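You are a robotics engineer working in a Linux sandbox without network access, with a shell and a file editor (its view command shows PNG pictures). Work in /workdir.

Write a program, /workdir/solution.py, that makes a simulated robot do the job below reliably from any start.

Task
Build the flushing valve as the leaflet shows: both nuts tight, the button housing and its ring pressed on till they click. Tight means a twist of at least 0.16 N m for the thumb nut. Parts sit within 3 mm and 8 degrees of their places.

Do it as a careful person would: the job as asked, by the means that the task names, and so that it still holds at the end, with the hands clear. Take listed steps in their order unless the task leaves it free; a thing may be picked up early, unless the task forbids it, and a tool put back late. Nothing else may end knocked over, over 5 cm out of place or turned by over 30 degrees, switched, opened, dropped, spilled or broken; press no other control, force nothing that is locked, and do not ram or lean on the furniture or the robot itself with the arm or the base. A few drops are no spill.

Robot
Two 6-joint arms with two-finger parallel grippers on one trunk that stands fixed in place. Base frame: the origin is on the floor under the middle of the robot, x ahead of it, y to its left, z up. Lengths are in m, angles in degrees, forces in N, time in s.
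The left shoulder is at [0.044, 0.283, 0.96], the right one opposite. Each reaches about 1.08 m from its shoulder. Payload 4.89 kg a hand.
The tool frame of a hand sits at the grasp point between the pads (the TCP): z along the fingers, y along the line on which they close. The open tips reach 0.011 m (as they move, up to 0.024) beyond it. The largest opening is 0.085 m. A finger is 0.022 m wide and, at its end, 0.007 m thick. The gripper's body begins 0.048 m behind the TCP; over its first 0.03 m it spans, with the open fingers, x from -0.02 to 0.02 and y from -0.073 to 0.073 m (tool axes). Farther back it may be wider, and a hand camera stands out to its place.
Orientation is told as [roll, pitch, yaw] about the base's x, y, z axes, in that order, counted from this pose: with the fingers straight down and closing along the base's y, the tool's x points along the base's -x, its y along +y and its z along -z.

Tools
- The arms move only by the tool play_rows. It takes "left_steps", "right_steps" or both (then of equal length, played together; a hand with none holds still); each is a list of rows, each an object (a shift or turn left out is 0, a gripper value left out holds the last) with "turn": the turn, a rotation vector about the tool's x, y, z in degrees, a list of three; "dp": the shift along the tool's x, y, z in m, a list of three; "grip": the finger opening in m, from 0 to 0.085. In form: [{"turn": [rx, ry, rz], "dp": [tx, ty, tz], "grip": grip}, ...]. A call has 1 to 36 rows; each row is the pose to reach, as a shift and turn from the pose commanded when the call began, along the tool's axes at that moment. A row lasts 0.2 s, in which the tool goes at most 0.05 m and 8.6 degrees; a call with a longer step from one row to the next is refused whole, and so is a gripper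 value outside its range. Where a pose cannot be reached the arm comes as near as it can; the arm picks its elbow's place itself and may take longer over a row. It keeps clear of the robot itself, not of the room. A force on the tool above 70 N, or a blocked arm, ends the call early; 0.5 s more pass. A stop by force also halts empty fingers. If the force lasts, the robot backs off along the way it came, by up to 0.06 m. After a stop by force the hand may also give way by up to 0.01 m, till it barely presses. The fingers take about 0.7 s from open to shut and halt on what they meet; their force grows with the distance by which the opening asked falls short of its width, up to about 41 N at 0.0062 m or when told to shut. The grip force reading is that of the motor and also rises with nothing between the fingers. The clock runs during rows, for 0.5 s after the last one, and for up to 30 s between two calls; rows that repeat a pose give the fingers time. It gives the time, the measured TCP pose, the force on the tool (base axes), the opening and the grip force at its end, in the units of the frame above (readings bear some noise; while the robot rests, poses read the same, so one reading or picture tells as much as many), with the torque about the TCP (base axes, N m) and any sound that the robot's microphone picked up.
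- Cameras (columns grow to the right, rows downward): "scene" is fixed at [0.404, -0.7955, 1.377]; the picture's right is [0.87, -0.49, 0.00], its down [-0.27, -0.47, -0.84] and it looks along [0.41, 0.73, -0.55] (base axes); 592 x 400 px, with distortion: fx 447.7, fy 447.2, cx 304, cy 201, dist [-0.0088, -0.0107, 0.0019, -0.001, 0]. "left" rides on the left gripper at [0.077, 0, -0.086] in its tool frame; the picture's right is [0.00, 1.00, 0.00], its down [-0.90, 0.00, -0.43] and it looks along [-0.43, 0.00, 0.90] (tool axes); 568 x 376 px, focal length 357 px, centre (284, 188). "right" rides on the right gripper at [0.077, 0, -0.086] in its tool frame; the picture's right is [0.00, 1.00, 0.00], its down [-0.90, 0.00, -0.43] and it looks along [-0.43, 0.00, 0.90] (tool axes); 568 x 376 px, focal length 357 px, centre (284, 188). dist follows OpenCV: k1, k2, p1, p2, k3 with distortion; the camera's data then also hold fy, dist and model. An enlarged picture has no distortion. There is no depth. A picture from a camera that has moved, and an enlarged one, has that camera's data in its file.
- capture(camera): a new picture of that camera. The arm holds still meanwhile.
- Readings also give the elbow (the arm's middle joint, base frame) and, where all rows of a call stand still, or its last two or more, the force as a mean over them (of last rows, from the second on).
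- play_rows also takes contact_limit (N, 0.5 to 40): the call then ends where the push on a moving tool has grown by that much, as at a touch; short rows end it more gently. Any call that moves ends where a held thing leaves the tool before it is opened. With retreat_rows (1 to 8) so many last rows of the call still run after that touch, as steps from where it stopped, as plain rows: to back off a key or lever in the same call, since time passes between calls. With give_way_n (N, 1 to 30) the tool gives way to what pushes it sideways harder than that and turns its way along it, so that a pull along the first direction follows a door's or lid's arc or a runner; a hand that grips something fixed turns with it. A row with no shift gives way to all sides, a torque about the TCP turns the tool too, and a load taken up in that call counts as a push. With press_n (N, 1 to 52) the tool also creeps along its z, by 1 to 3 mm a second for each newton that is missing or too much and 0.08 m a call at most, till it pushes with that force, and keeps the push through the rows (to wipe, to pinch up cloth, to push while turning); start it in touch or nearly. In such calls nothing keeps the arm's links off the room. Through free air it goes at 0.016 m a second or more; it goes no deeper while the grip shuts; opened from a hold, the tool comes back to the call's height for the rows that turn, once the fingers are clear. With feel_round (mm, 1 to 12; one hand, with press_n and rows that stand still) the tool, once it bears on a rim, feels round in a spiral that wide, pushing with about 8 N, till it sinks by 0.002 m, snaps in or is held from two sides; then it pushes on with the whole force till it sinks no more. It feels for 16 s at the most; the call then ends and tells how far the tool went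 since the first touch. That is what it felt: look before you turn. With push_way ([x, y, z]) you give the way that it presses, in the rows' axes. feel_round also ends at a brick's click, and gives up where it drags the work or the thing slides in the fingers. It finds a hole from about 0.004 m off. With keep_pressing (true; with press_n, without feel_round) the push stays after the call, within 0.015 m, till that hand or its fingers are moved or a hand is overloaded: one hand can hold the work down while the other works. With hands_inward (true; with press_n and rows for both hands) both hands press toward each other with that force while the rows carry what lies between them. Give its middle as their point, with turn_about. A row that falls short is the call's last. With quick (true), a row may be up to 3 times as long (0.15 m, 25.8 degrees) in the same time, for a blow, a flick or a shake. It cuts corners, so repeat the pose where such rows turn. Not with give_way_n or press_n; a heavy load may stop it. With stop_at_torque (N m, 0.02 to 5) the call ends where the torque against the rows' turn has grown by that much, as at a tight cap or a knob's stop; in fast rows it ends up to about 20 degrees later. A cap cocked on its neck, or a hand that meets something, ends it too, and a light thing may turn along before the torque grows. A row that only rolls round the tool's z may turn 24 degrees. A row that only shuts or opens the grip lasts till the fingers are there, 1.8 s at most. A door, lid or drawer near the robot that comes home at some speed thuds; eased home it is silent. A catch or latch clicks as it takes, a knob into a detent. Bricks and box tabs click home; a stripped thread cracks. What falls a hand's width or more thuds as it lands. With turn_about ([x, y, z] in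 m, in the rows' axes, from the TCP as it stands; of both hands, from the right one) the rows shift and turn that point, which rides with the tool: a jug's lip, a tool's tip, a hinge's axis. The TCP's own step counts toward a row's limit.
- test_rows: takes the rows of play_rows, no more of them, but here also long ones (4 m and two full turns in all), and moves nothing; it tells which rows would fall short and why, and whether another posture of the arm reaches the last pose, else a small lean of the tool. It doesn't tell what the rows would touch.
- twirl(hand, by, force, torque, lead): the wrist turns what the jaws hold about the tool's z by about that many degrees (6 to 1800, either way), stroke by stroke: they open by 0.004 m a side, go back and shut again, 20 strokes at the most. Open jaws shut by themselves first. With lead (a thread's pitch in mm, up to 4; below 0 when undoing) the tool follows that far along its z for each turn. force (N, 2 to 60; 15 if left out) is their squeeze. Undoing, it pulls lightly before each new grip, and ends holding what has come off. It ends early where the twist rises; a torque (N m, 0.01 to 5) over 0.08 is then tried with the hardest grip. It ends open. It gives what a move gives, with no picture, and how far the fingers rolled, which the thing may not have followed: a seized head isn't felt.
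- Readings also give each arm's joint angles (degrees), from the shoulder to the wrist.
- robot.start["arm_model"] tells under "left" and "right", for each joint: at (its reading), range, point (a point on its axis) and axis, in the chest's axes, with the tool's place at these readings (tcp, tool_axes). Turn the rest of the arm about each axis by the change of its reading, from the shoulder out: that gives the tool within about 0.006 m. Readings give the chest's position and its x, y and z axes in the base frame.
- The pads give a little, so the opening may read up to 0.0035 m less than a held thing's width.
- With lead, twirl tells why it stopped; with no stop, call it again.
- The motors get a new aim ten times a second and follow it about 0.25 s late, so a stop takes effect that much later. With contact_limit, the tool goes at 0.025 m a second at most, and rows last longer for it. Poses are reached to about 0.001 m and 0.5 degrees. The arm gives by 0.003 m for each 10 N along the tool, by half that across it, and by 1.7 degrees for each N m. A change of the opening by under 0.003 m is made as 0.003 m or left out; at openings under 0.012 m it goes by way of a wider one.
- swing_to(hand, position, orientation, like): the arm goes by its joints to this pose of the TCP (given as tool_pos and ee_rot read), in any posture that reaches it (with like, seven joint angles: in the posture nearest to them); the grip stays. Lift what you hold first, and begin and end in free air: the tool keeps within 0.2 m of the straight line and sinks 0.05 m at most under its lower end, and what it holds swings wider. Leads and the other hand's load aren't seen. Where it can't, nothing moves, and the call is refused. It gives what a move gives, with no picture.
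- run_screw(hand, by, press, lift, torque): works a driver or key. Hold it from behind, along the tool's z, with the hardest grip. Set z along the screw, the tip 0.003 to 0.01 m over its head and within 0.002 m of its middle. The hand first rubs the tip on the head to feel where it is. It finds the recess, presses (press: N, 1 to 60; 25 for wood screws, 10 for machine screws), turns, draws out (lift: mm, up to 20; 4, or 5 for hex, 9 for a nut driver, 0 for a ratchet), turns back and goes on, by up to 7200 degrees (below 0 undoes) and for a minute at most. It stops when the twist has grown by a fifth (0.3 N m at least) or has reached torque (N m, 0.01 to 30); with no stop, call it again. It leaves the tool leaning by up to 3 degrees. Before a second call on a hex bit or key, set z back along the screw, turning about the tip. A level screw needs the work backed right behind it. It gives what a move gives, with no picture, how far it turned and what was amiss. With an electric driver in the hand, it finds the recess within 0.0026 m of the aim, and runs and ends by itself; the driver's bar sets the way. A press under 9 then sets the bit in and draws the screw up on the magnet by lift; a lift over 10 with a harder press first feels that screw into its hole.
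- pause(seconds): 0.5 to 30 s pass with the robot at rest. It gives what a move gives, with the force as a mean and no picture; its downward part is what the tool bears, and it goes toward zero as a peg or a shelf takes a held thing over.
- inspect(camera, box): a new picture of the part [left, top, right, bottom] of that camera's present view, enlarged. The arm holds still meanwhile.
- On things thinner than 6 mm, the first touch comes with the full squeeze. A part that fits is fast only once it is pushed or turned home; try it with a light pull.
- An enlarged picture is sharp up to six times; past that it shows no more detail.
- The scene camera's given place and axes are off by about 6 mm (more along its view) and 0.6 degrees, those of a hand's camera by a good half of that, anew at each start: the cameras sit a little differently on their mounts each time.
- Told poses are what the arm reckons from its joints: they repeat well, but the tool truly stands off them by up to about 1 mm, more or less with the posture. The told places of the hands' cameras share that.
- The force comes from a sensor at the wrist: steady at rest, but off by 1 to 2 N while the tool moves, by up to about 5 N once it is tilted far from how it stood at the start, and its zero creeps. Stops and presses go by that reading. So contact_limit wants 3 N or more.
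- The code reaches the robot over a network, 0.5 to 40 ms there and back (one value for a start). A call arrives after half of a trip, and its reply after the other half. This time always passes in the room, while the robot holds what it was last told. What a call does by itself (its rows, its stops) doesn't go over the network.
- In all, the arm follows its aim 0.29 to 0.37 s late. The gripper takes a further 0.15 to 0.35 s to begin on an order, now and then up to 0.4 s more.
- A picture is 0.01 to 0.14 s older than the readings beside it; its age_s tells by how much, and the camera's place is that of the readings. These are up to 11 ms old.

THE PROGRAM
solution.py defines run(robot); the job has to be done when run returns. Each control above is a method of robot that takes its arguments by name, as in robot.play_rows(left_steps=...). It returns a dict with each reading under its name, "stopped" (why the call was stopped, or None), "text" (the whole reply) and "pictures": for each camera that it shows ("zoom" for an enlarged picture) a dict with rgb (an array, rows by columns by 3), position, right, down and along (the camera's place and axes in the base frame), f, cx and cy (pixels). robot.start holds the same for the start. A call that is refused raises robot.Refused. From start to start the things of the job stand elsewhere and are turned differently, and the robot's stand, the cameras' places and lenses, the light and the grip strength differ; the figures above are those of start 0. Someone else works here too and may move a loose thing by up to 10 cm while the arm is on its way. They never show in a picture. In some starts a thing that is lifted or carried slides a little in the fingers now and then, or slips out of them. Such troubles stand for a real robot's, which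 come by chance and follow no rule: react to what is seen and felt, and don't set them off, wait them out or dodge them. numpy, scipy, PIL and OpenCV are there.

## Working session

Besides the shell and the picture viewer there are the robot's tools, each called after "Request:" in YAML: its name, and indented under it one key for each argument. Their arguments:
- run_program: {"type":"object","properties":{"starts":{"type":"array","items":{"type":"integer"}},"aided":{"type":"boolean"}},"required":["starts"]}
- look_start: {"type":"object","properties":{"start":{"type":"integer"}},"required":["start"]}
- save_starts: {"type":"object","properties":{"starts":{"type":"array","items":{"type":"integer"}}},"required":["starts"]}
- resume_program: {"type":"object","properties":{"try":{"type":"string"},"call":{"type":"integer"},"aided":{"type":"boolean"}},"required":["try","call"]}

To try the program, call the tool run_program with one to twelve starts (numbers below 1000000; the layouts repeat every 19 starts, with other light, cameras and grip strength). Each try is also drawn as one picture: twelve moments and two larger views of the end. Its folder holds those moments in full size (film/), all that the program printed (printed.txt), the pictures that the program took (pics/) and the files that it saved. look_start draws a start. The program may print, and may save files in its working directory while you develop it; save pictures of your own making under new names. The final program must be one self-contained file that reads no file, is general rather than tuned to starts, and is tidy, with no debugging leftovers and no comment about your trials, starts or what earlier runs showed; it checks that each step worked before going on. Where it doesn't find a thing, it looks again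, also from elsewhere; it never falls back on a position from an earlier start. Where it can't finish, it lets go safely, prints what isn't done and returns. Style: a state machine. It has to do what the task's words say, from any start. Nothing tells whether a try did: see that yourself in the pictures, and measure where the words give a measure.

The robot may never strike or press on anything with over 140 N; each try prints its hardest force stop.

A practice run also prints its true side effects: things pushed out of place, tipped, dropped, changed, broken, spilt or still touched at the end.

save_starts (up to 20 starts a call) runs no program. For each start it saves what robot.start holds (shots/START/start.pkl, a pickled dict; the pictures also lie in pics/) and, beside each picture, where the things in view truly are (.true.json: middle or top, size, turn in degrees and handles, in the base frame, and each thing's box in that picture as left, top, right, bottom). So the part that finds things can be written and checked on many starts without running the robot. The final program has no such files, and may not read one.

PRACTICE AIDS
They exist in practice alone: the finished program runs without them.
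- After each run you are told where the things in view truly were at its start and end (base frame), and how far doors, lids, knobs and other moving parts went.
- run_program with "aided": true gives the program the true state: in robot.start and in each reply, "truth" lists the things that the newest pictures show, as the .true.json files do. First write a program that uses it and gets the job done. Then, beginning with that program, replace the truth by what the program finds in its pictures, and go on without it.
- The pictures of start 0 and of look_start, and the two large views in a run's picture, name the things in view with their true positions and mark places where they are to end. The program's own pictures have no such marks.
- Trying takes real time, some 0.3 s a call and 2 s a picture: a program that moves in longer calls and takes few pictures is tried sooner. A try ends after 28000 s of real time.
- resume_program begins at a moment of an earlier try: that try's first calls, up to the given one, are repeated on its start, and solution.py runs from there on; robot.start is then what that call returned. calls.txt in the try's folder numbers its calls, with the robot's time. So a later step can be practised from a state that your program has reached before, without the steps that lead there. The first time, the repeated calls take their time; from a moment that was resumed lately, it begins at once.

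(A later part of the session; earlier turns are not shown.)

View /tmp/m.png

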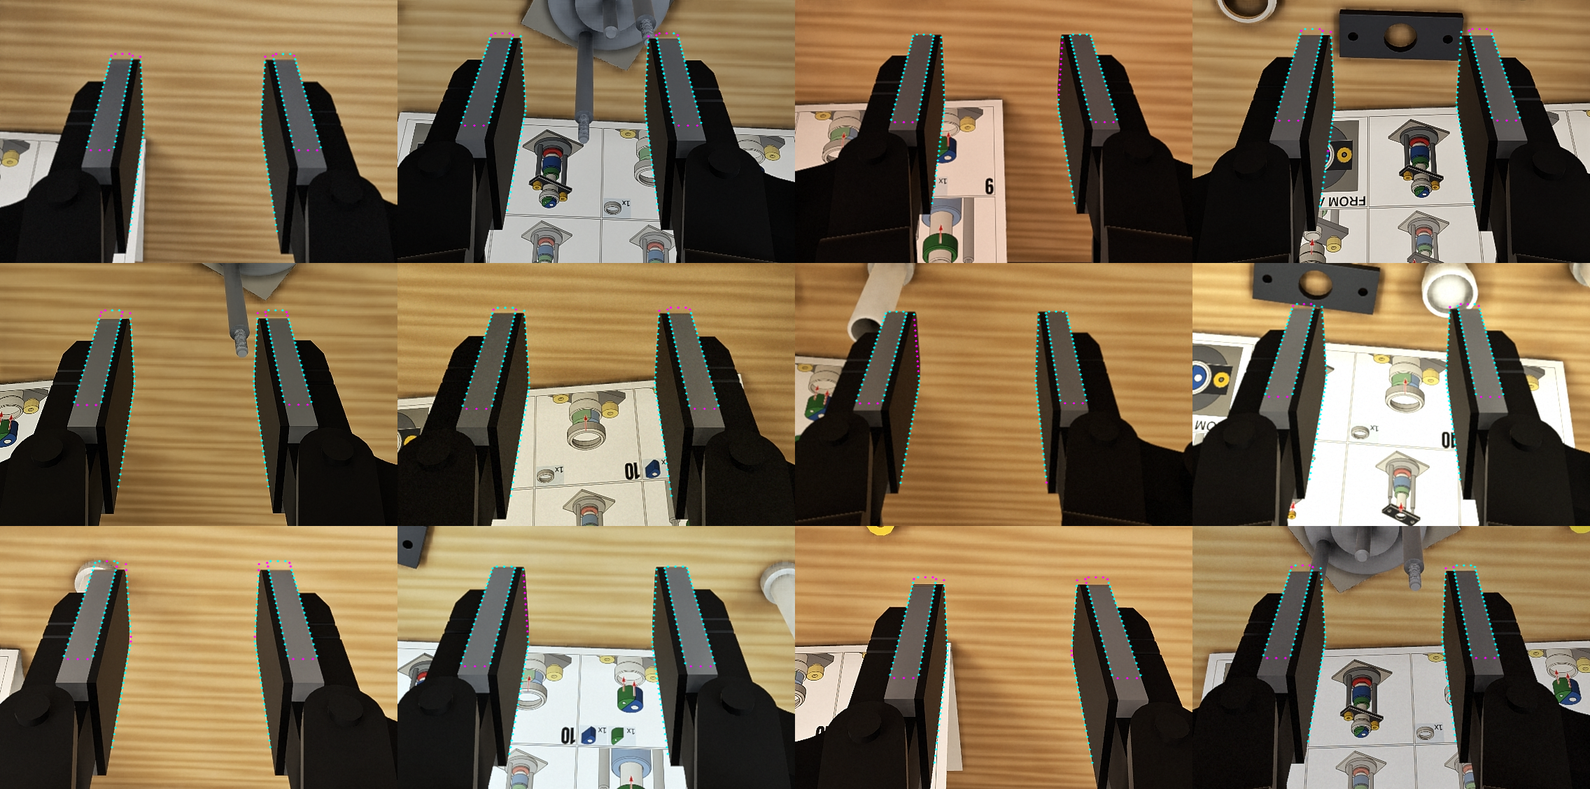

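```bash
cd /workdir; wc -l src/*.py dev/*; cat src/a_base.py src/b_shapes.py
```

```text
    91 src/a_base.py
   187 src/b_shapes.py
   177 src/c_fit.py
    81 src/d_hand.py
   175 src/e_arm.py
   274 src/g_plan.py
   341 src/h_job.py
    16 dev/aided.py
     3 dev/build.sh
    13 dev/core0.py
    32 dev/dims.py
    24 dev/e1.py
    30 dev/e2.py
    16 dev/e3.py
    32 dev/e4.py
    13 dev/e5.py
    22 dev/e6.py
    15 dev/e7.py
    56 dev/hooks.py
    76 dev/lib0.py
    15 dev/m1.py
    41 dev/m2.py
    14 dev/m3.py
    33 dev/m4.py
    41 dev/meas.py
    16 dev/mont.py
     3 dev/run.sh
    12 dev/show.py
     3 dev/show.sh
    16 dev/t1.py
    36 dev/t2.py
     7 dev/t3.py
    18 dev/t4.py
    44 dev/t5.py
    28 dev/t6.py
    15 dev/t7.py
    18 dev/truth.py
    10 dev/viz.py
  2044 total
"""Builds the flushing valve of the leaflet with two arms.

A state machine surveys the table, calibrates the hand cameras, draws the base
within reach and then fits the parts one by one. Every part is found and
measured by matching a model of its edges to the hand cameras' pictures: on
the table, in the fingers, and again in its place on the valve.
"""
from collections import Counter
from dataclasses import dataclass
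from enum import Enum, auto
from itertools import product

import cv2
import numpy as np
from scipy import ndimage
from scipy.optimize import least_squares
from scipy.spatial.transform import Rotation

MM = 1e-3
TABLE_Z = 0.74
EX, EY, EZ = np.eye(3)


# ---------------------------------------------------------------- poses (4 x 4 matrices)

def pose(position=(0, 0, 0), axes=None):
    matrix = np.eye(4)
    matrix[:3, 3] = position
    if axes is not None:
        matrix[:3, :3] = axes
    return matrix


def turn(axis, degrees):
    return Rotation.from_rotvec(np.asarray(axis, float) * degrees, degrees=True).as_matrix()


def turn_vector(axes):
    return Rotation.from_matrix(axes).as_rotvec(degrees=True)


def inverse(matrix):
    return pose(-matrix[:3, :3].T @ matrix[:3, 3], matrix[:3, :3].T)


def apply(matrix, points):
    return points @ matrix[:3, :3].T + matrix[:3, 3]


def shifted(matrix, offset):
    return pose(matrix[:3, 3] + offset, matrix[:3, :3])


def turned_about(matrix, point, axes):
    return pose(point + axes @ (matrix[:3, 3] - point), axes @ matrix[:3, :3])


def level(matrix, height=None):
    """The upright pose with the same place and yaw, or that place at another height."""
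    x, y, z = matrix[:3, 3]
    return pose((x, y, z if height is None else height), turn(EZ, heading(matrix[:3, 0])))


def norm(vectors):
    return np.linalg.norm(vectors, axis=-1)


def unit(vectors):
    return vectors / np.maximum(norm(vectors), 1e-12)[..., None]


def heading(vector):
    return np.degrees(np.arctan2(vector[1], vector[0]))


def direction(degrees):
    return turn(EZ, degrees)[:, 0]


def angle_between(a, b):
    return np.degrees(np.arctan2(norm(np.cross(a, b)), a @ b))


def wrapped(degrees, period=360):
    return (degrees + period / 2) % period - period / 2


def swing(a, b):
    """The smallest turn that takes direction a to direction b."""
    return turn(unit(np.cross(a, b)), angle_between(a, b))


# ---------------------------------------------------------------- models of the parts

@dataclass
class Solid:
    """An upright tube cut by planes (normal . point <= offset); lengths in m."""
    at: np.ndarray
    inner: float
    outer: float
    low: float
    high: float
    planes: list
    outline: np.ndarray

    def hides(self, points, eye, slack=0.2 * MM):
        """Which of the points the solid hides from the eye."""
        rays = eye - points
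        first, last = np.zeros(len(points)), np.ones(len(points))
        for normal, offset in [(EZ, self.high), (-EZ, -self.low)] + self.planes:
            rate = rays @ normal
            rate = np.where(np.abs(rate) < 1e-9, 1e-9, rate)
            crossing = (offset - slack - points @ normal) / rate
            first = np.where(rate < 0, np.maximum(first, crossing), first)
            last = np.where(rate > 0, np.minimum(last, crossing), last)
        start, run = points[:, :2] - self.at, rays[:, :2]
        closest = -(start * run).sum(1) / np.maximum((run * run).sum(1), 1e-12)

        def radius(share):
            return norm(start + run * share[:, None])

        return ((first < last) & (radius(np.clip(closest, first, last)) < self.outer - slack)
                & (np.maximum(radius(first), radius(last)) > self.inner + slack))


class Shape:
    """Sharp edges and solids of a part. Built in mm, z up, the origin under its middle."""
    SPACING = 1.5

    def __init__(self):
        self.points, self.tangents = np.zeros((0, 3)), np.zeros((0, 3))
        self.walls, self.solids = [], []

    def _add(self, points, tangents):
        self.points = np.vstack([self.points, points * MM])
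        self.tangents = np.vstack([self.tangents, tangents])
        return self

    def circles(self, *rims, at=(0, 0), arc=(0, 360)):
        for radius, z in rims:
            count = max(16, int(np.radians(arc[1] - arc[0]) * radius / self.SPACING))
            a = np.radians(np.interp(np.arange(count) + 0.5, (0, count), arc))
            self._add(np.stack([at[0] + radius * np.cos(a), at[1] + radius * np.sin(a), z + 0 * a], 1),
                      np.stack([-np.sin(a), np.cos(a), 0 * a], 1))
        return self

    def lines(self, *corners):
        for a, b in zip(np.array(corners, float), np.array(corners[1:], float)):
            count = max(2, int(norm(b - a) / self.SPACING))
            share = (np.arange(count)[:, None] + 0.5) / count
            self._add(a + (b - a) * share, np.tile(unit(b - a), (count, 1)))
        return self

    def tube(self, inner, outer, low, high, at=(0, 0), planes=(), round_wall=True):
        at, planes = np.array(at) * MM, [(normal, offset * MM) for normal, offset in planes]
        a = np.linspace(0, 2 * np.pi, 24, endpoint=False)
        outline = np.stack([at[0] + outer * MM * np.cos(a), at[1] + outer * MM * np.sin(a), 0 * a], 1)
        for normal, offset in planes:
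            outline -= np.maximum(outline @ normal - offset, 0)[:, None] * normal
        outline = np.vstack([outline + EZ * low * MM, outline + EZ * high * MM])
        solid = Solid(at, inner * MM if inner else -1.0, outer * MM, low * MM, high * MM, planes, outline)
        self.solids.append(solid)
        if round_wall and high - low > 3:
            self.walls.append(solid)
        return self

    def box(self, xs, ys, zs, hole=0):
        planes = [(-EX, -xs[0]), (EX, xs[1]), (-EY, -ys[0]), (EY, ys[1])]
        return self.tube(hole, 2 * np.hypot(max(np.abs(xs)), max(np.abs(ys))), *zs, planes=planes, round_wall=False)

    def slab(self, half_x, half_y, height, hole=0):
        corners = [(half_x, half_y), (-half_x, half_y), (-half_x, -half_y), (half_x, -half_y)]
        for z in (0, height):
            self.lines(*[(x, y, z) for x, y in corners + corners[:1]])
        for x, y in corners:
            self.lines((x, y, 0), (x, y, height))
        return self.box((-half_x, half_x), (-half_y, half_y), (0, height), hole)

    def squashed(self, axis, share):
        """The shape as it looks when squeezed to this share of its width along the axis."""
        shape, squeeze = Shape(), np.eye(3) - (1 - share) * np.outer(axis, axis)
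        shape.points, shape.tangents, shape.solids = self.points @ squeeze, unit(self.tangents @ squeeze), self.solids
        return shape

    @property
    def outline(self):
        return np.vstack([solid.outline for solid in self.solids])

    def edges_from(self, eye):
        """Points and tangents of the sharp edges, and of the round walls' flanks as the eye sees them."""
        points, tangents = [self.points], [self.tangents]
        for wall in self.walls:
            to_eye = eye[:2] - wall.at
            if norm(to_eye) < 1.3 * wall.outer:
                continue
            z = np.arange(wall.low + MM, wall.high - 0.5 * MM, self.SPACING * MM)
            for side in (1, -1):
                angle = heading(to_eye) + side * np.degrees(np.arccos(wall.outer / norm(to_eye)))
                foot = np.append(wall.at, 0) + wall.outer * direction(angle)
                if all(foot @ normal <= offset for normal, offset in wall.planes):
                    points.append(foot + z[:, None] * EZ)
                    tangents.append(np.tile(EZ, (len(z), 1)))
        return np.vstack(points), np.vstack(tangents)


POST_X = 45 * MM
PIN_TOP, POST_TOP, STUD_TOP = 82 * MM, 135 * MM, 159 * MM


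def base_shape():
    pin, post, stud = PIN_TOP / MM, POST_TOP / MM, STUD_TOP / MM
    shape = Shape().slab(68, 58, 6)
    shape.circles((55, 6), (55, 18), (30, 18), (30, 28.4), (6, pin - 2), (4, pin))
    shape.tube(0, 55, 6, 18).tube(0, 30, 18, 28.4).tube(0, 6, 28.4, pin - 2).tube(0, 4, pin - 2.5, pin)
    for at in ((POST_X / MM, 0), (-POST_X / MM, 0)):
        shape.circles((7, post), (4, stud - 2), (3, stud), at=at)
        shape.tube(0, 7, 18, post, at).tube(0, 4, post, stud - 2, at).tube(0, 3, stud - 2.5, stud, at)
    return shape


def float_shape(radius, height):
    shape = Shape().circles((15.6, height - 1.2), (16.8, height), (radius - 1.5, height), (radius, height - 1.5),
                            (15.6, 1.2), (16.8, 0), (radius - 1.5, 0), (radius, 1.5))
    return shape.tube(15.6, radius, 1.5, height - 1.5).tube(16.8, radius - 1.5, 0, height, round_wall=False)


def button_shape(flat, side, dot_x, dot_radius):
    """A piece of a 40 mm cylinder on the given side (+1 or -1) of its flat face at x = flat."""
    half_arc, half_chord = np.degrees(np.arccos(side * flat / 20)), np.sqrt(20 ** 2 - flat ** 2)
    middle = 0 if side > 0 else 180
    shape = Shape().circles((20, 0), (20, 24), arc=(middle - half_arc, middle + half_arc))
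    shape.circles((dot_radius, 24.6), at=(dot_x, 0))
    shape.lines(*[(flat, y * half_chord, z) for y, z in ((1, 0), (1, 24), (-1, 24), (-1, 0), (1, 0))])
    return shape.tube(0, 20, 0, 24, planes=[(-side * EX, -side * flat)])


SHAPES = {
    "base": base_shape(),
    "seal": Shape().circles((28, 0), (28, 4), (13, 4), (13, 14), (6.5, 14), (8, 0))
                   .tube(6.5, 28, 0, 4).tube(6.5, 13, 4, 14),
    "pipe": Shape().circles((21, 0), (21, 12), (15, 111.5), (12, 113), (8, 0))
                   .tube(6.5, 21, 0, 12).tube(12, 15, 12, 111.5).tube(12, 13.5, 111, 113),
    "large float": float_shape(27, 34),
    "small float": float_shape(23, 20),
    "bridge": Shape().slab(58, 24, 10, hole=15.8).circles((15.8, 0), (15.8, 10))
                     .circles((4.7, 10), at=(45, 0)).circles((4.7, 10), at=(-45, 0)),
    "nut": Shape().circles((8, 0), (12.25, 5), (12.25, 17), (4.2, 17), (4.2, 0))
                  .tube(4.2, 8, 0, 5).tube(4.2, 12.25, 5, 17),
    "housing": Shape().circles((21, 0), (16.3, 0), (24.5, 20), (24.5, 35.2), (21.4, 36), (20.6, 35.2), (20.6, 26))
                      .tube(15.1, 21, 0, 20).tube(0, 24.5, 20, 26).tube(20.6, 24.5, 26, 35.2)
                      .tube(21.4, 23.7, 34.7, 36),
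    "small button": button_shape(4.4, 1, 12, 3),
    "large button": button_shape(3.6, -1, -9, 6),
    "ring": Shape().circles((28, 0), (25.6, 0), (28, 12), (25, 15), (21, 15), (21, 11))
                   .tube(24.7, 28, 0, 12).tube(21, 25, 11, 15, round_wall=False),
}


def rod_shape(radius, tip_radius, top, length):
    top /= MM
    shape = Shape().circles((radius, top - 2), (tip_radius, top))
    return shape.tube(0, radius, top - length, top - 2).tube(0, tip_radius, top - 2.5, top)


RODS = {"pin": rod_shape(6, 4, PIN_TOP, 25), "stud": rod_shape(4, 3, STUD_TOP, 13)}


@dataclass(eq=False)
class Body:
    """A shape at a pose."""
    shape: Shape
    pose: np.ndarray

    def hides(self, points, eye):
        to_own = inverse(self.pose)
        points, eye = apply(to_own, points), apply(to_own, eye)
        return np.any([solid.hides(points, eye) for solid in self.shape.solids], axis=0)
```

```bash
cd /workdir; cat src/c_fit.py src/d_hand.py
```

```text
# ---------------------------------------------------------------- matching models to pictures

class Shot:
    """A picture, the pose of its camera (axes: right, down, along) and the bodies that may hide things in it."""

    def __init__(self, picture, camera, blockers=()):
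        self.rgb, self.f = picture["rgb"], picture["f"]
        self.centre = np.array([picture["cx"], picture["cy"]]) - 0.5
        self.size = np.array(self.rgb.shape[1::-1])
        self.camera, self.eye, self.blockers = camera, camera[:3, 3], list(blockers)
        self.tone = cv2.GaussianBlur(np.sqrt(self.rgb.astype(np.float32) * 255), (0, 0), 1.0)
        self._slopes = {}

    def project(self, points):
        own = (points - self.eye) @ self.camera[:3, :3]
        return self.f * own[..., :2] / np.maximum(own[..., 2:], 1e-3) + self.centre

    def on_plane(self, pixels, height):
        """Where the rays through the pixels meet the level plane at this height."""
        flat = (np.asarray(pixels, float) - self.centre) / self.f
        rays = np.concatenate([flat, np.ones_like(flat[..., :1])], -1) @ self.camera[:3, :3].T
        return self.eye + rays * (height - self.eye[2]) / np.minimum(rays[..., 2:], -1e-3)

    def scale(self, points):
        """Pixels per metre at the points."""
        return self.f / np.maximum((points - self.eye) @ self.camera[:3, 2], 1e-3)

    def shows(self, pixels, border=0):
        return np.all((pixels >= border) & (pixels <= self.size - 1 - border), axis=-1)

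    def visible_edges(self, body, others=()):
        """The body's unhidden edge points, with their pixels and their normals in the picture."""
        points, tangents = body.shape.edges_from(apply(inverse(body.pose), self.eye))
        points, tangents = apply(body.pose, points), tangents @ body.pose[:3, :3].T
        keep = self.shows(self.project(points), 4)
        for blocker in [body, *others, *self.blockers]:
            if keep.any():
                keep[keep] = ~blocker.hides(points[keep], self.eye)
        points, tangents = points[keep], tangents[keep]
        pixels = self.project(points)
        along = self.project(points + tangents * MM) - pixels
        keep = norm(along) > 0.25 * MM * self.scale(points)
        return points[keep], pixels[keep], unit(along[keep])[:, ::-1] * [1, -1]

    def edges_near(self, pixels, normals, reach):
        """Offset along each normal to the best edge within reach (pixels), and its strength."""
        steps = np.arange(-np.ceil(reach) - 1, np.ceil(reach) + 1.01, 0.5)
        profile = 0
        for aside in (-1.5, 0, 1.5):
            spots = (pixels + aside * normals[:, ::-1] * [1, -1])[:, None] + normals[:, None] * steps[:, None]
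            spots = spots.astype(np.float32)
            profile = profile + cv2.remap(self.tone, spots[..., 0], spots[..., 1], cv2.INTER_LINEAR,
                                          borderMode=cv2.BORDER_REPLICATE) / 3
        slope, steps = norm(profile[:, 2:] - profile[:, :-2]), steps[1:-1]
        left, middle, right = slope[:, :-2], slope[:, 1:-1], slope[:, 2:]
        worth = np.sqrt(middle) * np.exp(-(steps[1:-1] / reach) ** 2) * ((middle >= left) & (middle > right))
        best = np.arange(len(pixels)), worth.argmax(1)
        left, middle, right = left[best], middle[best], right[best]
        between = np.clip(0.5 * (left - right) / np.minimum(left - 2 * middle + right, -1e-6), -0.5, 0.5)
        return steps[1:-1][best[1]] + 0.5 * between, middle * (worth[best] > 0)

    def slopes(self, shrink):
        """How clearly an edge of each of 12 directions runs through each pixel of the shrunk picture."""
        if shrink not in self._slopes:
            small = cv2.resize(self.tone, None, fx=1 / shrink, fy=1 / shrink, interpolation=cv2.INTER_AREA)
            dx, dy = cv2.Sobel(small, cv2.CV_32F, 1, 0) / 8, cv2.Sobel(small, cv2.CV_32F, 0, 1) / 8
            across = np.array([norm(dx * np.cos(a) + dy * np.sin(a)) for a in np.arange(12) * np.pi / 12])
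            clear = np.maximum(across - 1.5 * np.roll(across, 6, axis=0), 0)
            self._slopes[shrink] = (clear / (clear + 6)).astype(np.float32)
        return self._slopes[shrink]


@dataclass
class Match:
    """A fitted pose, the share of the model's visible edges that the pictures confirm, and their number."""
    pose: np.ndarray
    support: float
    count: int


EDGE_STRENGTH = 2.0


def refine(shots, body, spread, others=(), frame=np.eye(3), reaches=(1.2, 0.7, 0.4, 0.3)):
    """Fits the body's edges to those of the pictures.

    spread: how far it may shift (mm) along and turn (degrees) about the axes of the frame."""
    stiffness = 1 / np.concatenate([np.array(spread[:3]) * MM, np.radians(spread[3:])]) ** 2
    current, moved = body.pose, np.zeros(6)
    support, count = 0.0, 0
    for reach in reaches:
        pivot = apply(current, body.shape.outline.mean(0))
        slopes, misses, weights, confirmed = [], [], [], []
        for shot in shots:
            points, pixels, normals = shot.visible_edges(Body(body.shape, current), others)
            if not len(points):
                continue
            scale = shot.scale(points)
            offsets, strengths = shot.edges_near(pixels, normals, max(2.0, reach * MM * np.median(scale)))
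            depthward = -((pixels - shot.centre) * normals).sum(1) / shot.f
            sideways = np.column_stack([normals, depthward]) @ shot.camera[:3, :3].T
            slopes.append(np.hstack([sideways @ frame, np.cross(points - pivot, sideways) @ frame]))
            misses.append(offsets / scale)
            weights.append(np.clip(strengths / EDGE_STRENGTH - 0.7, 0, 1))
            confirmed.append((strengths > EDGE_STRENGTH) & (np.abs(offsets) < np.maximum(1.0, 0.3 * MM * scale)))
        if not slopes:
            return Match(body.pose, 0.0, 0)
        slopes, misses, weights, confirmed = map(np.concatenate, (slopes, misses, weights, confirmed))
        step, noise = np.zeros(6), 0.4 * reach * MM
        for _ in range(6):
            trust = weights / (1 + ((misses - slopes @ step) / noise) ** 2) / (0.6 * MM) ** 2
            step = np.linalg.solve(slopes.T * trust @ slopes + np.diag(stiffness),
                                   slopes.T @ (trust * misses) - stiffness * moved)
        moved += step
        current = shifted(turned_about(current, pivot, Rotation.from_rotvec(frame @ step[3:]).as_matrix()),
                          frame @ step[:3])
        support, count = confirmed.mean(), len(confirmed)
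    return Match(current, support, count)


def slide_search(shot, body, window, others=(), normal=EZ):
    """Slides the body's edges over the picture, up to window (m) each way.

    Gives the best few (score, pose), each shifted within the plane with this normal."""
    points, pixels, normals = shot.visible_edges(body, others)
    if len(points) < 20:
        return []
    middle = points.mean(0)
    shrink = max(1, int(round(shot.scale(middle) * MM / 2.2)))
    slopes = shot.slopes(shrink)
    half = int(np.ceil(window * shot.scale(middle) / shrink))
    pick = np.linspace(0, len(points) - 1, min(len(points), 260)).astype(int)
    cells = np.rint((pixels[pick] + 0.5) / shrink - 0.5).astype(int)
    bins = np.rint(np.arctan2(normals[pick, 1], normals[pick, 0]) / np.pi * 12).astype(int) % 12
    scores = np.zeros((2 * half + 1, 2 * half + 1), np.float32)
    height, width = slopes.shape[1:]
    for (u, v), way in zip(cells - half, bins):
        left, top = max(u, 0), max(v, 0)
        patch = slopes[way, top:min(v + 2 * half + 1, height), left:min(u + 2 * half + 1, width)]
        scores[top - v:top - v + patch.shape[0], left - u:left - u + patch.shape[1]] += patch
    peaks = np.argwhere(scores == ndimage.maximum_filter(scores, 5))
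    found = []
    for v, u in sorted(peaks, key=lambda peak: -scores[tuple(peak)])[:2]:
        flat = (shot.project(middle) + (np.array([u, v]) - half) * shrink - shot.centre) / shot.f
        ray = shot.camera[:3, :3] @ np.append(flat, 1)
        spot = shot.eye + ray * ((middle - shot.eye) @ normal) / (ray @ normal)
        found.append((scores[v, u] / len(pick), shifted(body.pose, spot - middle)))
    return found


def match(shots, shape, guesses, window, spread, others=(), frame=np.eye(3), normal=EZ, tries=3):
    """The best fit of the shape near any of the guessed poses."""
    starts = [found for guess in guesses
              for found in slide_search(shots[0], Body(shape, guess), window, others, normal)]
    starts.sort(key=lambda found: -found[0])
    fits = [refine(shots, Body(shape, start), spread, others, frame) for _, start in starts[:tries]]
    return max(fits, key=lambda fit: fit.support, default=Match(guesses[0], 0.0, 0))



def solve_mount(views, mount, target):
    """The camera's pose on the tool that best explains the views of one target, the target's pose,
    and the largest miss of a view (m). A view is the tool's pose and the target's pose in the camera's frame."""
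    points = np.array(list(product((-0.05, 0.05), (-0.05, 0.05), (0.0, 0.02))) + [(-POST_X, 0, 0.15), (POST_X, 0, 0.15)])

    def changed(start, change):
        return start @ pose(change[:3] * MM, turn(change[3:], 1))

    def misses(change):
        seen = [apply(in_camera, points) for _, in_camera in views]
        expected = [apply(inverse(tool @ changed(mount, change[:6])) @ changed(target, change[6:]), points) for tool, _ in views]
        return np.array([a[:, :2] - b[:, :2] * a[:, 2:] / b[:, 2:] for a, b in zip(seen, expected)])

    usual = np.array([3, 3, 3, 0.5, 0.5, 0.5, 20, 20, 5, 0.1, 0.1, 5])
    change = least_squares(lambda x: np.append(misses(x) / (0.5 * MM), x / usual), np.zeros(12), loss="soft_l1").x
    return changed(mount, change[:6]), changed(target, change[6:]), np.sqrt((misses(change) ** 2).mean((1, 2))).max()

# ---------------------------------------------------------------- the hand and the room it needs

DOWN = np.diag([-1.0, 1.0, -1.0])
OPEN = 0.085
CAMERA_MOUNT = pose((0.077, 0, -0.086), turn(EY, -25.5) @ turn(EZ, 90))


def finger_tip(gap):
    """How far the finger tips reach beyond the TCP; they swing forward as they close."""
    return np.sqrt(0.0575 ** 2 - (gap / 2 - 0.0054) ** 2) - 0.0329


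def tool_axes(yaw, lean=(0, 0, 0)):
    """The fingers down, turned by yaw, and then leant by the given turn (degrees, about a level axis)."""
    return turn(lean, 1) @ turn(EZ, yaw) @ DOWN


def yaw_and_lean(axes):
    lean = swing(-EZ, axes[:, 2])
    return heading(lean.T @ axes @ -EX), turn_vector(lean)


def finger_boxes(gap):
    """Both fingers as boxes in the tool's frame: (low, high) for x, y and z."""
    half, tip = gap / 2, finger_tip(gap)
    boxes = np.array([[(-0.011, 0.011), (half, half + 0.0075), (tip - 0.038, tip)],
                      [(-0.0075, 0.0075), (half + 0.007, half + 0.0145), (tip - 0.040, tip - 0.002)],
                      [(-0.018, 0.018), (half - 0.002, half + 0.031), (tip - 0.075, tip - 0.038)]])
    mirrored = boxes.copy()
    mirrored[:, 1] = -boxes[:, 1, ::-1]
    return np.vstack([boxes, mirrored])


PALM_BOXES = np.array([[(-0.020, 0.020), (-0.068, 0.068), (-0.112, -0.048)],
                       [(-0.038, 0.038), (-0.038, 0.038), (-0.200, -0.112)],
                       [(0.060, 0.100), (-0.020, 0.020), (-0.125, -0.080)],
                       [(0.038, 0.075), (-0.010, 0.010), (-0.145, -0.110)],
                       [(-0.058, -0.030), (-0.018, 0.018), (-0.140, -0.098)]])


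def finger_shape(gap):
    shape = Shape()
    for box in finger_boxes(gap):
        shape.box(*(box + [-0.0007, 0.0007]) / MM)
    return shape


def box_corners(boxes):
    return np.array([corner for box in boxes for corner in product(*box)])


def box_distance(points, boxes):
    """The least distance from the points to the boxes; below zero inside."""
    if not len(points):
        return np.inf
    outside = np.abs(points[:, None] - boxes.mean(2)) - (boxes[:, :, 1] - boxes[:, :, 0]) / 2
    return (norm(np.maximum(outside, 0)) + np.minimum(outside.max(2), 0)).min()


def segment_distance(points, a, b):
    share = np.clip((points - a) @ (b - a) / ((b - a) @ (b - a)), 0, 1)
    return norm(points - a - share[:, None] * (b - a)).min(initial=np.inf)


def surface_points(shape, spacing=0.005):
    """Points all over the outside of a shape."""
    points = []
    for solid in shape.solids:
        rim = solid.outline[:len(solid.outline) // 2]
        rim = np.vstack([np.linspace(a, b, 1 + int(norm(b - a) / spacing), endpoint=False)
                         for a, b in zip(rim, np.roll(rim, -1, 0))])
        middle, height = rim.mean(0), solid.high - solid.low
        points += [rim + z * EZ for z in np.linspace(0, height, 2 + int(height / spacing))]
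        points += [middle + (rim - middle) * share + height * EZ for share in (0.33, 0.67)]
    points = np.vstack(points)
    return points[np.unique(np.rint(points / (0.7 * spacing)), axis=0, return_index=True)[1]]


SURFACES = {kind: surface_points(shape) for kind, shape in SHAPES.items()}
```

```bash
cd /workdir; cat src/e_arm.py
```

```text
# ---------------------------------------------------------------- the arms

class Setback(Exception):
    """A step did not work; the state machine looks again and tries anew."""


class Link:
    """The robot and its newest readings."""

    def __init__(self, robot):
        self.robot, self.readings = robot, dict(robot.start)

    def call(self, control, **arguments):
        try:
            reply = getattr(self.robot, control)(**arguments)
        except self.robot.Refused as refusal:
            raise Setback(f"{control} was refused: {refusal}") from refusal
        self.readings.update(reply)
        return reply


@dataclass
class Posture:
    """What an arm has to do to reach a tool pose."""
    stretch: float
    heading: float
    roll: float
    bones: list


class Arm:
    UPPER_ARM, FOREARM, WRIST_OFFSET, WRIST, HAND = 0.425, 0.392, 0.134, 0.100, 0.242
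    MAX_STRETCH, MAX_ROLL = 0.808, 168
    ROW_SHIFT, ROW_TURN, ROWS = 0.042, 7.5, 20

    def __init__(self, link, side):
        self.link, self.side = link, side
        self.sign = 1 if side == "left" else -1
        self.shoulder = np.add(link.readings["chest position"], link.readings["arm_model"][side]["point"][0])
        self.mount = CAMERA_MOUNT
        self.table_z = TABLE_Z
        self.calibrated = False
        self.rest = pose(self.shoulder + [0.38, 0.08 * self.sign, 0.12], DOWN)

    def _read(self, name):
        return np.array(self.link.readings[f"{self.side}_{name}"], float)

    @property
    def tool(self):
        return pose(self._read("tool_pos"), Rotation.from_euler("xyz", self._read("ee_rot"), degrees=True).as_matrix() @ DOWN)

    @property
    def gap(self):
        return float(self._read("finger_gap"))

    @property
    def force(self):
        return self._read("contact_force")

    def distance_to(self, point):
        return norm((point - self.shoulder)[:2])

    def posture(self, tool):
        wrist = tool[:3, 3] - self.HAND * tool[:3, 2]
        offset = np.degrees(np.arcsin(min(1, self.WRIST_OFFSET / self.distance_to(wrist))))
        arm_heading = heading(wrist - self.shoulder) + self.sign * offset
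        ahead, inward = direction(arm_heading), direction(arm_heading - 90 * self.sign)
        link = unit(np.cross(tool[:3, 2], np.cross(EZ, ahead)))
        knuckle = wrist - self.WRIST * link
        forearm_end = knuckle - self.WRIST_OFFSET * inward
        stretch = norm(forearm_end - self.shoulder)
        along = (forearm_end - self.shoulder) / stretch
        out = min(self.UPPER_ARM, (stretch ** 2 + self.UPPER_ARM ** 2 - self.FOREARM ** 2) / (2 * stretch))
        elbow = self.shoulder + along * out + np.cross(along, np.cross(EZ, ahead)) * np.sqrt(self.UPPER_ARM ** 2 - out ** 2)
        roll = np.degrees(np.arctan2(np.cross(link, tool[:3, 0]) @ tool[:3, 2], -link @ tool[:3, 0]))
        bones = [(tool[:3, 3] - 0.19 * tool[:3, 2], wrist), (wrist, knuckle), (knuckle, forearm_end), (forearm_end, elbow)]
        return Posture(stretch, arm_heading, roll, bones)

    def reaches(self, tool, spare=0.0):
        posture = self.posture(tool)
        return (0.25 < posture.stretch < self.MAX_STRETCH - spare and abs(posture.roll) < self.MAX_ROLL
                and abs(tool[:3, 2] @ direction(posture.heading + 90)) < 0.88)

    def drawn_in(self, tool):
        """The pose, drawn toward the shoulder as far as it takes to reach it."""
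        inward = -direction(heading(tool[:3, 3] - self.shoulder))
        while self.posture(tool).stretch > self.MAX_STRETCH - 0.004 and self.distance_to(tool[:3, 3]) > 0.4:
            tool = shifted(tool, 0.005 * inward)
        return tool

    def column(self, tool, rise):
        """Poses from this one upward, drawn in where the arm would not reach them."""
        return [self.drawn_in(shifted(tool, z * EZ)) for z in np.linspace(0, rise, 2 + int(rise / 0.04))]

    def clearance(self, tool, gap, obstacles, load=None):
        """The least distance from the hand, its load (a box in the tool's frame) and the forearm to the obstacles."""
        boxes = np.vstack([finger_boxes(gap), PALM_BOXES] + ([] if load is None else [load[None]]))
        near = obstacles[norm(obstacles[:, :2] - tool[:2, 3]) < 0.25]
        near = near[near[:, 2] > apply(tool, box_corners(boxes))[:, 2].min() - 0.05]
        bones = self.posture(tool).bones
        tall = obstacles[obstacles[:, 2] > np.min(bones, axis=(0, 1))[2] - 0.11]
        return min(0.05, box_distance(apply(inverse(tool), near), boxes),
                   apply(tool, box_corners(PALM_BOXES))[:, 2].min() - self.table_z,
                   np.min(bones, axis=(0, 1))[2] - 0.06 - self.table_z,
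                   *(segment_distance(tall, a, b) - 0.06 for a, b in bones))

    def line(self, start, end, shift=ROW_SHIFT, twist=ROW_TURN):
        """Poses along the straight way from start to end; the wrist rolls the way round that it can."""
        (yaw, lean), (end_yaw, end_lean) = yaw_and_lean(start[:3, :3]), yaw_and_lean(end[:3, :3])
        before, after = self.posture(start), self.posture(end)
        about = after.heading - before.heading + after.roll - before.roll
        spin = about + wrapped(end_yaw - yaw - about)
        way = end[:3, 3] - start[:3, 3]
        count = int(max(norm(way) / shift, (abs(spin) + norm(end_lean - lean)) / twist)) + 1
        return [pose(start[:3, 3] + way * share, tool_axes(yaw + spin * share, lean + (end_lean - lean) * share))
                for share in np.arange(1, count + 1) / count]

    def play(self, rows, **options):
        return self.link.call("play_rows", **{f"{self.side}_steps": rows}, **options)

    def move(self, *goals, shift=ROW_SHIFT, gap=None, **options):
        """Goes straight from goal to goal; tells whether it got to the last without being stopped."""
        steps = [step for start, end in zip((self.tool, *goals), goals) for step in self.line(start, end, shift)]
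        for first in range(0, len(steps), self.ROWS):
            back = inverse(self.tool)
            rows = [{"dp": (back @ step)[:3, 3].tolist(), "turn": turn_vector((back @ step)[:3, :3]).tolist()}
                    for step in steps[first:first + self.ROWS]]
            if gap is not None:
                rows = [dict(row, grip=float(gap)) for row in rows]
            if self.play(rows, **options)["stopped"]:
                return False
        return True

    def go(self, *goals, **options):
        """A move that nothing should stop."""
        if not self.move(*goals, **options):
            raise Setback(f"the {self.side} arm was stopped: {self.link.readings['stopped']}")

    def pause(self, seconds=0.5):
        self.link.call("pause", seconds=seconds)

    def settle_at(self, goal, tolerance=0.25 * MM):
        """Goes to a goal close by and takes out what the arm falls short."""
        for _ in range(3):
            arrived = self.move(goal, shift=0.02)
            if not arrived or norm((self.tool - goal)[:3, 3]) < tolerance:
                break
        return arrived

    def grip(self, gap):
        self.play([{"grip": float(np.clip(gap, 0, OPEN))}])

    def _shot(self, picture, held):
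        tool = self.tool
        blockers = [Body(finger_shape(self.gap), tool)] + list(held)
        return Shot(picture, tool @ self.mount, blockers)

    def capture(self):
        return self._shot(self.link.call("capture", camera=self.side)["pictures"][self.side], ())

    def zoom(self, points, border, held=()):
        """An enlarged picture of the part of the view that shows the points and a border (m) round them."""
        wide = self.link.robot.start["pictures"][self.side]
        size = np.array(wide["rgb"].shape[1::-1])
        own = apply(inverse(self.tool @ self.mount), points)
        depth = np.maximum(own[:, 2:], 0.02)
        pixels = wide["f"] * own[:, :2] / depth + [wide["cx"], wide["cy"]]
        low = np.clip((pixels - wide["f"] * border / depth).min(0), 0, size)
        high = np.clip((pixels + wide["f"] * border / depth).max(0), 0, size)
        half = size / 2 * np.clip(((high - low) / size).max(), 0.17, 1)
        middle = np.clip((low + high) / 2, half, size - half)
        box = [int(round(edge)) for edge in (*(middle - half), *(middle + half))]
        return self._shot(self.link.call("inspect", camera=self.side, box=box)["pictures"]["zoom"], held)
```

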